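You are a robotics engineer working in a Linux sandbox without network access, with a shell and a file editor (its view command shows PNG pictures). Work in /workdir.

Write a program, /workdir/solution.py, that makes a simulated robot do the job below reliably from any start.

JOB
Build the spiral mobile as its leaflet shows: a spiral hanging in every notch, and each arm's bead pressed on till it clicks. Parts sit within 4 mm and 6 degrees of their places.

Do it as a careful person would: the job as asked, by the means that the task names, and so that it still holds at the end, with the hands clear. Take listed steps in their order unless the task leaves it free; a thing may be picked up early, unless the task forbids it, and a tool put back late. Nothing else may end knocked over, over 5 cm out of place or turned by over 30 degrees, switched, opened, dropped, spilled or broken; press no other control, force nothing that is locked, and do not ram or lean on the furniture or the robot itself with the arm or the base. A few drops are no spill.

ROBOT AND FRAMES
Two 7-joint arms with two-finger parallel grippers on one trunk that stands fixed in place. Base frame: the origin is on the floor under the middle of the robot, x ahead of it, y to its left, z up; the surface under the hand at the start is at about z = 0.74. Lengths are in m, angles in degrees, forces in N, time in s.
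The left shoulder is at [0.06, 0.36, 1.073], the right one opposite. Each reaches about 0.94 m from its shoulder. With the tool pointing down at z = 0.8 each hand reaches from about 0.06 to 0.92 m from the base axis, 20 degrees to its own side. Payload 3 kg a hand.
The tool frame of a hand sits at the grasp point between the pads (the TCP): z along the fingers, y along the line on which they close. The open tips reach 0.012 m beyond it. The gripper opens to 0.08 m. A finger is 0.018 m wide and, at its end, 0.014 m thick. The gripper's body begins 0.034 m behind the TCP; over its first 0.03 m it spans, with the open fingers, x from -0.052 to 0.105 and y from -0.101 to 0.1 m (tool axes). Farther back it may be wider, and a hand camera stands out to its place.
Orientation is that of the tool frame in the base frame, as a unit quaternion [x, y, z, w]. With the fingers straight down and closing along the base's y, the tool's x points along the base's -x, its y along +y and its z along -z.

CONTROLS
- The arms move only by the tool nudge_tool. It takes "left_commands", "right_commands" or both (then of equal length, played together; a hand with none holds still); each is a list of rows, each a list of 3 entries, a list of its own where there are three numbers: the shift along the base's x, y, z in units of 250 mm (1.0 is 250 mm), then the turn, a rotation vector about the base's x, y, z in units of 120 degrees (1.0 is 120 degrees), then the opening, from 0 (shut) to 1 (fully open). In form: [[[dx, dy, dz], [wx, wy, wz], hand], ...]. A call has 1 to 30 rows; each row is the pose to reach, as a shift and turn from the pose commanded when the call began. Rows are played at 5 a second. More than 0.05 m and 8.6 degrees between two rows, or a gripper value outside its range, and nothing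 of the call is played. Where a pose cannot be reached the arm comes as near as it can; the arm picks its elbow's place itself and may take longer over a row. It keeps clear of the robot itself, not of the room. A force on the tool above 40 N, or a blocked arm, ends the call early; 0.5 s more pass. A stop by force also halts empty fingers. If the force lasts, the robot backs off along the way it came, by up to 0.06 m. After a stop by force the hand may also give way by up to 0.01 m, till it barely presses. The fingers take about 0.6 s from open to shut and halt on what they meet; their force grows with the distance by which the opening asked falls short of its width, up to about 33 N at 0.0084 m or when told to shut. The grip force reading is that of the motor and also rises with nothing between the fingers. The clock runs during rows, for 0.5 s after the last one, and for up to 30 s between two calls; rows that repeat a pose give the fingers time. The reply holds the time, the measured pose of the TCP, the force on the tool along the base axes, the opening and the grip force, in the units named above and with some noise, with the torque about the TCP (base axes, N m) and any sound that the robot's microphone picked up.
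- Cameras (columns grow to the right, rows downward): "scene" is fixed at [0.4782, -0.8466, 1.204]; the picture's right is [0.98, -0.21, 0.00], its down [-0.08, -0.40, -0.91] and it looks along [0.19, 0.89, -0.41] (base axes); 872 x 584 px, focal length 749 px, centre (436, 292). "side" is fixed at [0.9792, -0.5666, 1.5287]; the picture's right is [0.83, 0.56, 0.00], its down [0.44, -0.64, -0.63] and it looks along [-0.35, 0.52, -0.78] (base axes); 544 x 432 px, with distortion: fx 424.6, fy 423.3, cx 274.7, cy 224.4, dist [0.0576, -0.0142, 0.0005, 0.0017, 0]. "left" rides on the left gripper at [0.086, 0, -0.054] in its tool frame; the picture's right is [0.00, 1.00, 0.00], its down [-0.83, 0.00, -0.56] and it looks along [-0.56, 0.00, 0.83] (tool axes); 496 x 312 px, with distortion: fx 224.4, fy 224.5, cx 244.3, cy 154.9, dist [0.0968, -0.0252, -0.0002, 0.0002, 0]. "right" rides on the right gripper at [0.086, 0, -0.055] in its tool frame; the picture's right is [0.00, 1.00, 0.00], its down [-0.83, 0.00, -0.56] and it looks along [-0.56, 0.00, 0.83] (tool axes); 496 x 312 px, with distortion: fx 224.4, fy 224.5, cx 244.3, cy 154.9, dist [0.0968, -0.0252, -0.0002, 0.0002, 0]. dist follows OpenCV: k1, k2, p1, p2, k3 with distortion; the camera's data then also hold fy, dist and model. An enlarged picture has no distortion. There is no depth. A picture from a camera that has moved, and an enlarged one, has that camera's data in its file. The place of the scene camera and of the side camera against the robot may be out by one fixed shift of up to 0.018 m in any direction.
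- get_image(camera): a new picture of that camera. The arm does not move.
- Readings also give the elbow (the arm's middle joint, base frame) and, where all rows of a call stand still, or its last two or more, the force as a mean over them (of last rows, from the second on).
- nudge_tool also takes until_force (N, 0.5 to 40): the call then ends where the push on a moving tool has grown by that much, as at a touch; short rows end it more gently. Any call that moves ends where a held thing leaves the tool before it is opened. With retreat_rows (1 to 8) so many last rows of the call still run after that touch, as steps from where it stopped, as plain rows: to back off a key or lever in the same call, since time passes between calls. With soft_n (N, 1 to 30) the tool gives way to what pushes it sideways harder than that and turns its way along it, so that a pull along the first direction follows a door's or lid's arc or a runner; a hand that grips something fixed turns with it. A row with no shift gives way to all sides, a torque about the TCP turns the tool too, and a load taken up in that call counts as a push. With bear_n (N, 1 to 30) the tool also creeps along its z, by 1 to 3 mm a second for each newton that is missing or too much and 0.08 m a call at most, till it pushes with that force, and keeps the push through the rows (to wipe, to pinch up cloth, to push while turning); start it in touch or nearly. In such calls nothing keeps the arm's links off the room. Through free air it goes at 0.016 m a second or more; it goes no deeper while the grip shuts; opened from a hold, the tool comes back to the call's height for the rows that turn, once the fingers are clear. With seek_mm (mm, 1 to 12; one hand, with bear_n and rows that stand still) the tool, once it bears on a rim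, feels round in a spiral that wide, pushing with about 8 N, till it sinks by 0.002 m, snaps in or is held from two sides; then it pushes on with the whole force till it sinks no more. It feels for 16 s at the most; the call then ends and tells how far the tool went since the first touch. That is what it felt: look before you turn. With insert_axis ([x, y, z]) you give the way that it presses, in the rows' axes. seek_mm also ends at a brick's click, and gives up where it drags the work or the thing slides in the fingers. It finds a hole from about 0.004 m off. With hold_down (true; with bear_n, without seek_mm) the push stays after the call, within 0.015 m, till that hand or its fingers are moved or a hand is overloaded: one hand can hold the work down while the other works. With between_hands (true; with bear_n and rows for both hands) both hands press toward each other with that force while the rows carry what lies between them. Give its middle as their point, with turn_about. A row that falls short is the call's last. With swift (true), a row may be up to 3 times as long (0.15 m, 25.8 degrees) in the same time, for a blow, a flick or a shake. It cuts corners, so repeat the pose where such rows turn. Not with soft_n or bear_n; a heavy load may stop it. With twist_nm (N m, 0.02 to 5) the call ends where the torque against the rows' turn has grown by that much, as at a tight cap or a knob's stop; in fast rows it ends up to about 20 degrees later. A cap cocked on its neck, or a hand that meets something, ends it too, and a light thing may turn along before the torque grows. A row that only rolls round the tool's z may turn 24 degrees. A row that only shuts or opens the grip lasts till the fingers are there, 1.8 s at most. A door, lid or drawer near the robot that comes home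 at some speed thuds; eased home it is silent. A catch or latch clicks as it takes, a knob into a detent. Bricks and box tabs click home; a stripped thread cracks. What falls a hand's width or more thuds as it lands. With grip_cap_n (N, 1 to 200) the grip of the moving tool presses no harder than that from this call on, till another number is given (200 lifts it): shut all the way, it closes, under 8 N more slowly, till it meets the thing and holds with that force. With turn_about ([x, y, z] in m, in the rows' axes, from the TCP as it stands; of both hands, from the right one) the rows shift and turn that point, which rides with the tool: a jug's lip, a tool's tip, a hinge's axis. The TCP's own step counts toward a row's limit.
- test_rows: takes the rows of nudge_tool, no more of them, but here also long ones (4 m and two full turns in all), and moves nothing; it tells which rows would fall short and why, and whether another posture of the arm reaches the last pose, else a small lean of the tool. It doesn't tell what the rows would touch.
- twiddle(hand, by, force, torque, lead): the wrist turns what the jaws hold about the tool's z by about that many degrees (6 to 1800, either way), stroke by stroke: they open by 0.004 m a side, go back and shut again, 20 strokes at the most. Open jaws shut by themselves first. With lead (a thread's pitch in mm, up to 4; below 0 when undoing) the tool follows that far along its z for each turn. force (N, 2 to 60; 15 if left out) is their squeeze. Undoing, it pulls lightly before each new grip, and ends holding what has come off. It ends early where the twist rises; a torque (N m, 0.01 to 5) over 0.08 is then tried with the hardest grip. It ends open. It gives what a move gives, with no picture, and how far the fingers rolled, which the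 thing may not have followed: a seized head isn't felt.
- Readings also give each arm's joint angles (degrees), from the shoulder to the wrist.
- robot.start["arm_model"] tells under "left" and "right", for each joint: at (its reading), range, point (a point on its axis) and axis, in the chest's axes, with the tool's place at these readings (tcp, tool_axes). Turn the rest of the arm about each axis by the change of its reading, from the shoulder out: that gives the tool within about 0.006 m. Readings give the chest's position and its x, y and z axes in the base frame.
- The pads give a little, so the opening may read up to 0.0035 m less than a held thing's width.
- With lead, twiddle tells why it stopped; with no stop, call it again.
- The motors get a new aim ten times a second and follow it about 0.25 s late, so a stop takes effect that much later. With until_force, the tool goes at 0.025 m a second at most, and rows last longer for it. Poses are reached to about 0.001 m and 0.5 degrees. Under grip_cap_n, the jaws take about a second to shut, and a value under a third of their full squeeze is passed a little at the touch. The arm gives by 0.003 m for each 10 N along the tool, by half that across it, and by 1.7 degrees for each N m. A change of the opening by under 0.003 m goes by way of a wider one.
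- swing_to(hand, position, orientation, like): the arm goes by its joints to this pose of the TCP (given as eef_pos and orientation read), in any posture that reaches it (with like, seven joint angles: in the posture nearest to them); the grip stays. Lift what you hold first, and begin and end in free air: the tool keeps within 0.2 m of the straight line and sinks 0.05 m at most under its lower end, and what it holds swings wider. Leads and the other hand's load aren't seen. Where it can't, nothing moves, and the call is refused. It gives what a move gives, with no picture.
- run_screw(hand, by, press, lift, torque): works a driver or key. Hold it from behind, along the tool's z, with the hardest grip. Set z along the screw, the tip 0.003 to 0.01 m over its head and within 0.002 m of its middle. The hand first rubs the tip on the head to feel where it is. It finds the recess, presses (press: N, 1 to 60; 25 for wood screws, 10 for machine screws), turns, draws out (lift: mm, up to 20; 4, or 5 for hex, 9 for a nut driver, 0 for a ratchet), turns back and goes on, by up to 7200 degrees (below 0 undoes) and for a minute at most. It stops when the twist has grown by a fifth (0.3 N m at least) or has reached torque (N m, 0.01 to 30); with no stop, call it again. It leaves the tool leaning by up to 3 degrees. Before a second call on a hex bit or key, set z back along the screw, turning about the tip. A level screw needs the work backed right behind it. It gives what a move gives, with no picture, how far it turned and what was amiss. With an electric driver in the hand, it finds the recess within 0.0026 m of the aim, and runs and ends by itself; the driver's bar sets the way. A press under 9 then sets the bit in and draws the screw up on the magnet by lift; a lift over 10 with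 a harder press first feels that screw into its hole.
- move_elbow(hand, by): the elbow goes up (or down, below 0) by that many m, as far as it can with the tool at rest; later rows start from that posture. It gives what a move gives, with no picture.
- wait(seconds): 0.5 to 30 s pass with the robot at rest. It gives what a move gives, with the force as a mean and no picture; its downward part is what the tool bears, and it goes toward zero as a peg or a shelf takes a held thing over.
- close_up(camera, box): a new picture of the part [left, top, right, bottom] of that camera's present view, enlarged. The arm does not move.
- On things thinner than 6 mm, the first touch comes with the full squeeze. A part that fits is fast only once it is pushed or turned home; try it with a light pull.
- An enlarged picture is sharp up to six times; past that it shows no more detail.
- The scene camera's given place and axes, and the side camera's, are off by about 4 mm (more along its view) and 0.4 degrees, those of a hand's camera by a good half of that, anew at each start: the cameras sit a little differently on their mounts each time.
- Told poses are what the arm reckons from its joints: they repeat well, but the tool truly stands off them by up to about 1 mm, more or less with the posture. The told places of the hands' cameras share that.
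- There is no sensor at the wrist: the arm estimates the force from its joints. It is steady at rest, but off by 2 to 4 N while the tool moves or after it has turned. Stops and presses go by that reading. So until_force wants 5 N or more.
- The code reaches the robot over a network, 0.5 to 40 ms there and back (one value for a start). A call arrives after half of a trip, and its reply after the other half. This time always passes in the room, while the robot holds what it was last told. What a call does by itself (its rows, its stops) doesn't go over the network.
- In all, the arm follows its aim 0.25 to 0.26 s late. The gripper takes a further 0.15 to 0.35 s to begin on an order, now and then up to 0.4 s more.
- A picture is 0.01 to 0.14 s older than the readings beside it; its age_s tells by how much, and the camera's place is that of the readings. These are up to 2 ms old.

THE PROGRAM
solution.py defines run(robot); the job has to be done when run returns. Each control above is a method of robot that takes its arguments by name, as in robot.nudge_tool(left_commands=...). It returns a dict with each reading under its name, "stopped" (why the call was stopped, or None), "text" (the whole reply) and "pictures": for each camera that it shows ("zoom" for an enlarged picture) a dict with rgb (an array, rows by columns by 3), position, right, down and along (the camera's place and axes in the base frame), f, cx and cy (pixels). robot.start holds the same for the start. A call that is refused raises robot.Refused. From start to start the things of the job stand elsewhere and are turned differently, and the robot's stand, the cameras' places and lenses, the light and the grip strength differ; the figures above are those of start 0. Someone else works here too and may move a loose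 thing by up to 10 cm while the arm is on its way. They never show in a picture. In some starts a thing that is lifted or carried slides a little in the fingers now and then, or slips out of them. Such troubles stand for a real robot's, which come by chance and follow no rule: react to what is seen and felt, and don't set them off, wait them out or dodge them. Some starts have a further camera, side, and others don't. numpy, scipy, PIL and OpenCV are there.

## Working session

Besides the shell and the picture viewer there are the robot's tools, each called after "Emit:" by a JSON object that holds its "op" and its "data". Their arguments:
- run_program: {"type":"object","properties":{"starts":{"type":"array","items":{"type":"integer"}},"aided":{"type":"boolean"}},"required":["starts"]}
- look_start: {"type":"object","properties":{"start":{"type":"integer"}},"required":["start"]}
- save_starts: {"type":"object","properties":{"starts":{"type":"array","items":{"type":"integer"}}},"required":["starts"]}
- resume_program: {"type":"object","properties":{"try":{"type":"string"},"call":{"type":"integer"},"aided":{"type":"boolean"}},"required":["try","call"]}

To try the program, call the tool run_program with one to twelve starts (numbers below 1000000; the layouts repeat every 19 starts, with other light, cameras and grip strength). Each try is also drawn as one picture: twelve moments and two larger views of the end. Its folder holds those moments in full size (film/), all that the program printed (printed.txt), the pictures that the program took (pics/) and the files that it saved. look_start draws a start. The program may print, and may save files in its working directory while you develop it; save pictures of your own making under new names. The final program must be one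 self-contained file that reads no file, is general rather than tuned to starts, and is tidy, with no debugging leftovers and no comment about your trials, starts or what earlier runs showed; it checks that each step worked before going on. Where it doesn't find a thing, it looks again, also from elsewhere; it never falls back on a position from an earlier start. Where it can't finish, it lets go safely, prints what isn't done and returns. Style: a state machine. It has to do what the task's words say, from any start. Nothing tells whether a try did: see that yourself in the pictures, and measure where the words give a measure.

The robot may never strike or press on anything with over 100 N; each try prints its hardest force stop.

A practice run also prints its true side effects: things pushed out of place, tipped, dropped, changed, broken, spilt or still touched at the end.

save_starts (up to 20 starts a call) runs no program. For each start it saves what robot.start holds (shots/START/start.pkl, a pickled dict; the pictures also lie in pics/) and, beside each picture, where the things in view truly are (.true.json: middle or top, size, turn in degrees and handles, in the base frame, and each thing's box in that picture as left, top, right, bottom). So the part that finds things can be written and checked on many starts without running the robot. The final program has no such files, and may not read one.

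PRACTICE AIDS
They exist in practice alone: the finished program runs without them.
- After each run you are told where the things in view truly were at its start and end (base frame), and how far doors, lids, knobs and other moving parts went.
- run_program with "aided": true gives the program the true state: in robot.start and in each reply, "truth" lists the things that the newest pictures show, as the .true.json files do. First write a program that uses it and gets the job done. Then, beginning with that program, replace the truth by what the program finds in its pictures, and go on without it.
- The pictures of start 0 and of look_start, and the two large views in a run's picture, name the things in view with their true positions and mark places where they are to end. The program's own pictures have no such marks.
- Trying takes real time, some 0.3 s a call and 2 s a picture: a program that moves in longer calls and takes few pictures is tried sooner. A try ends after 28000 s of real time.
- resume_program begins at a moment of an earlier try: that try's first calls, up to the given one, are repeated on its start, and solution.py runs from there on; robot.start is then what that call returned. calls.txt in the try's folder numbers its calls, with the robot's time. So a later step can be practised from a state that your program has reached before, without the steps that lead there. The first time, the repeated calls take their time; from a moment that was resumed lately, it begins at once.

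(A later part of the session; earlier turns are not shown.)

View /workdir/dev/ends_051.png

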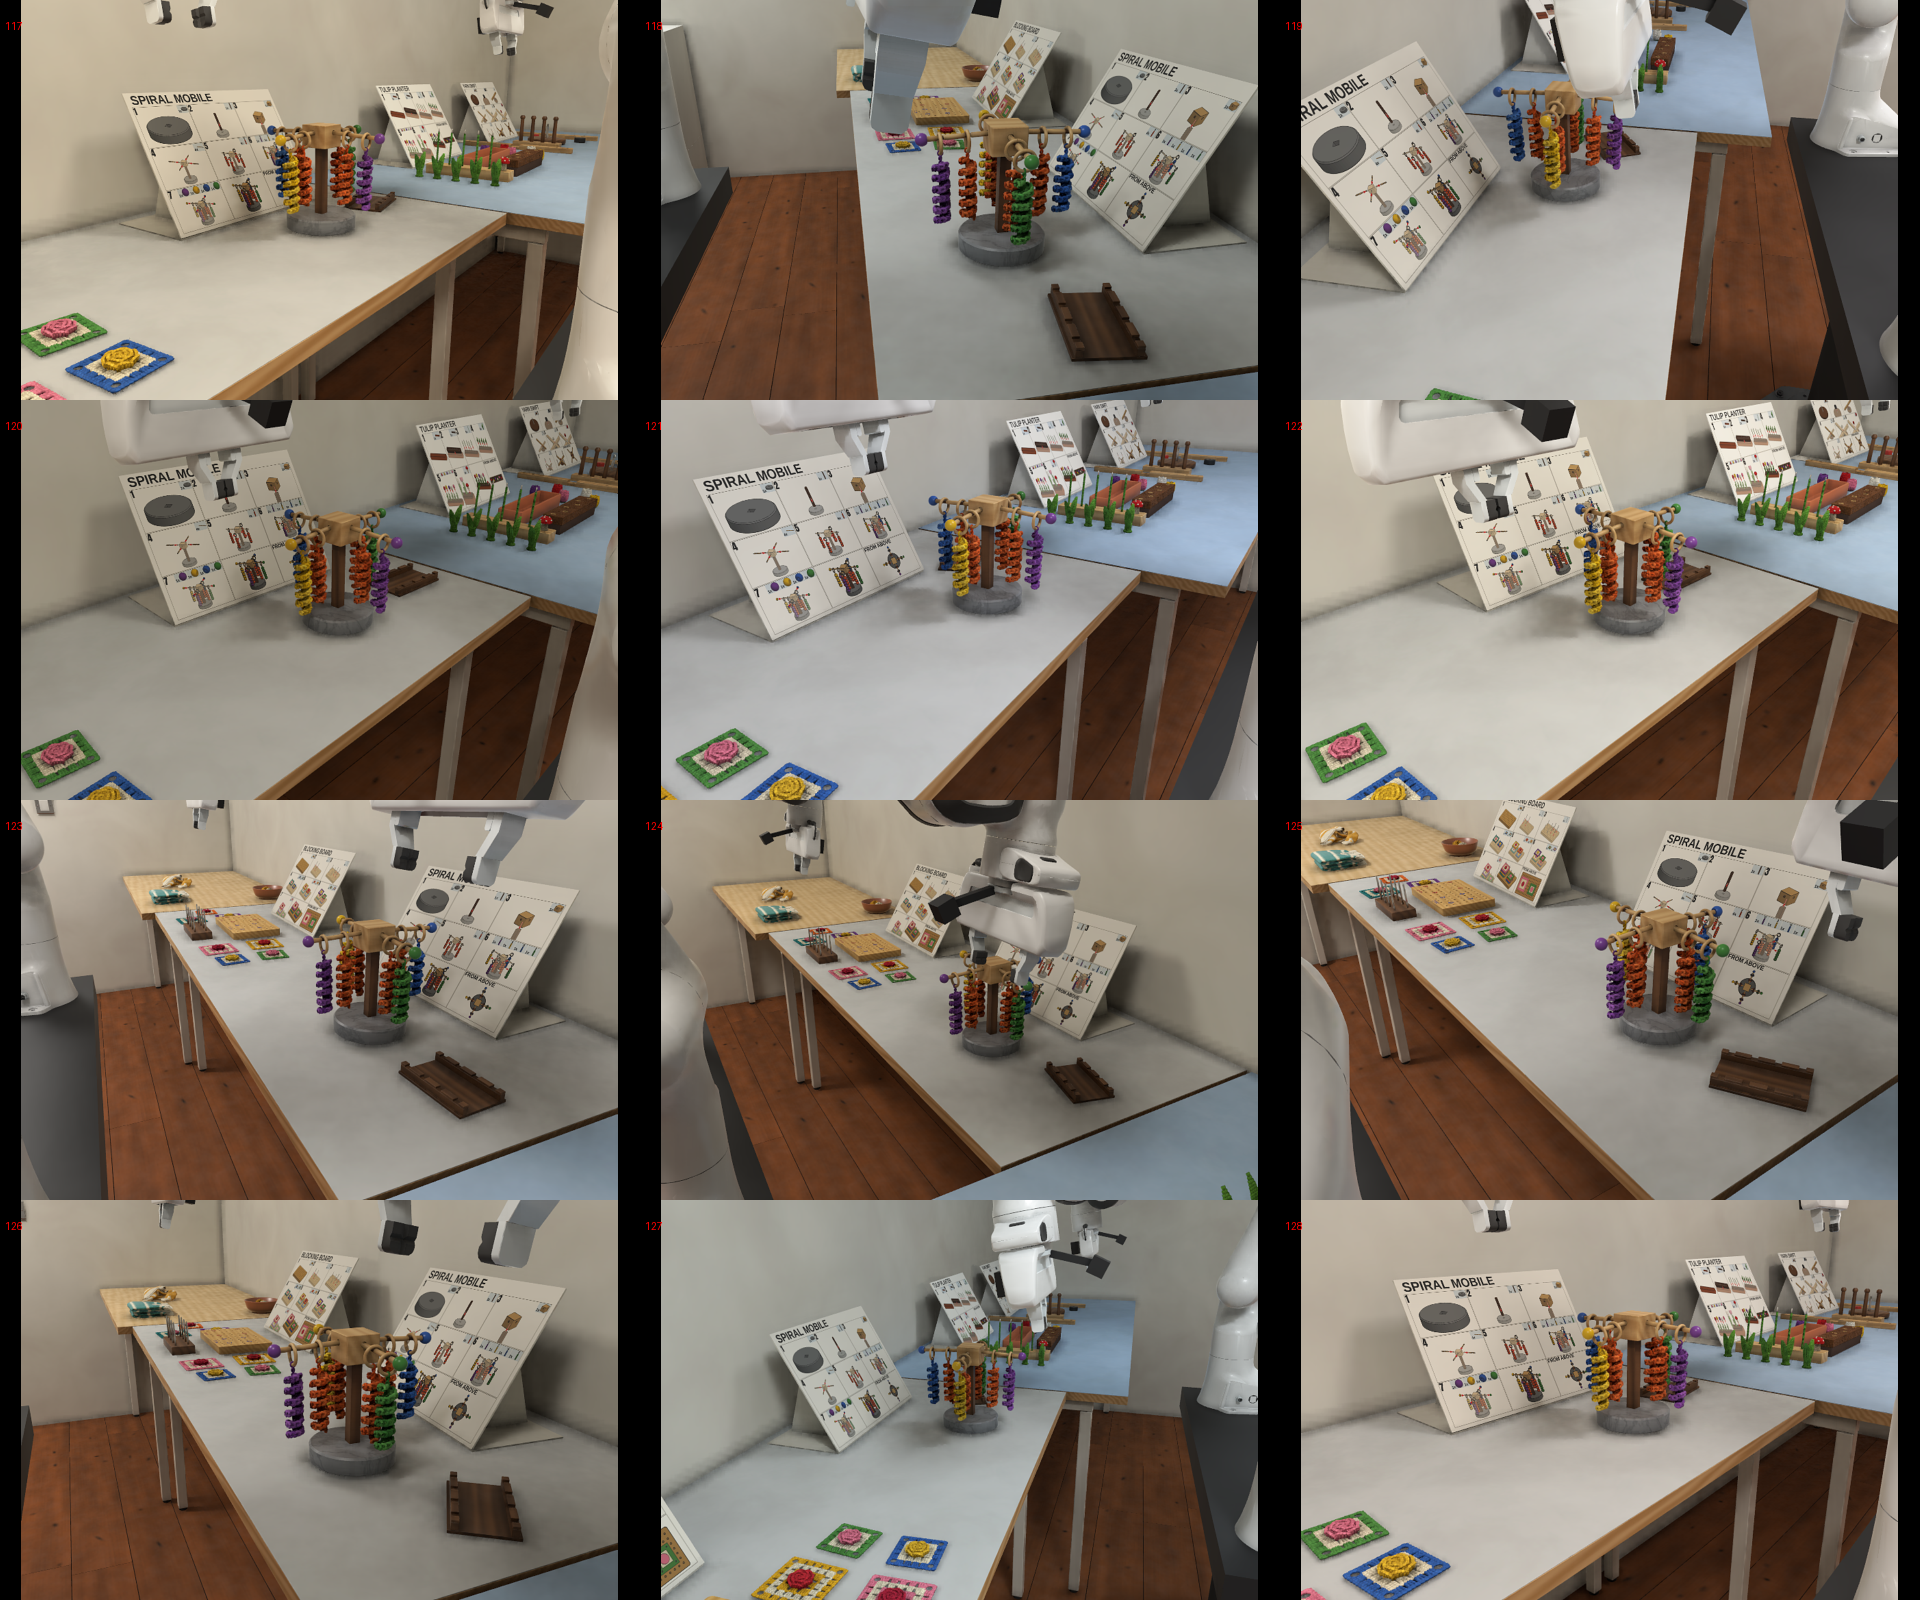

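View /workdir/runs/051_start124/film.png

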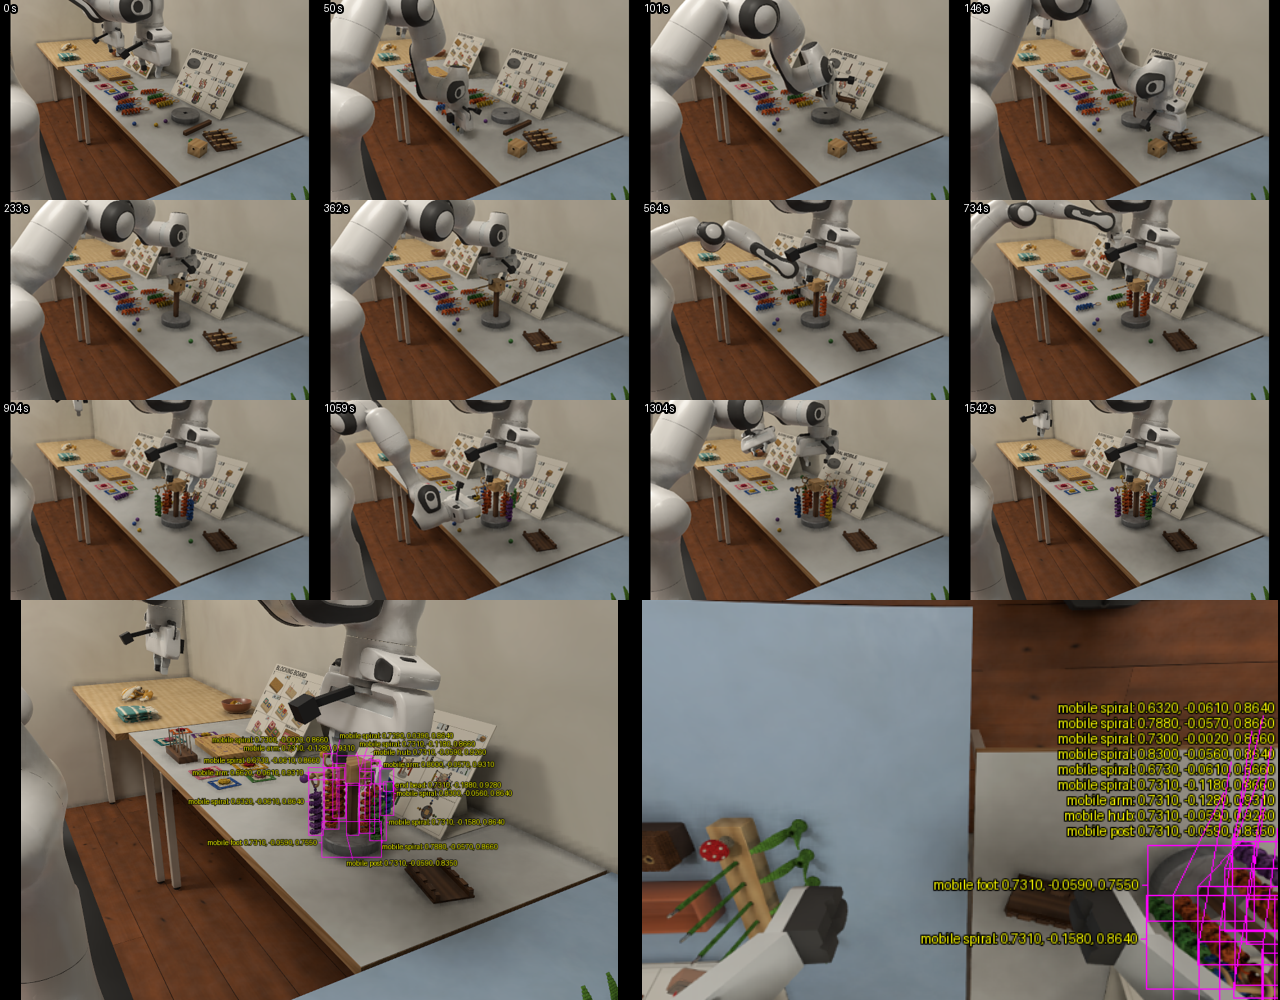

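```bash
cd /workdir; ls runs/051_start124/film | tail -n 2; tail -n 12 runs/051_start124/calls.txt | cut -c1-220; echo; tail -n 8 runs/051_start124/printed.txt
```

```text
10_1304s.png
11_1542s.png
1043 1527.4 s nudge_tool
1044 1528.6 s nudge_tool
1045 1530.3 s swing_to
1046 1532.1 s swing_to
1047 1535.4 s swing_to
1048 1535.4 s close_up
1049 1535.5 s close_up
1050 1535.6 s close_up
1051 1535.6 s close_up
1052 1535.7 s close_up
1053 1539.2 s swing_to
1054 1541.8 s swing_to

The mobile is built.
```

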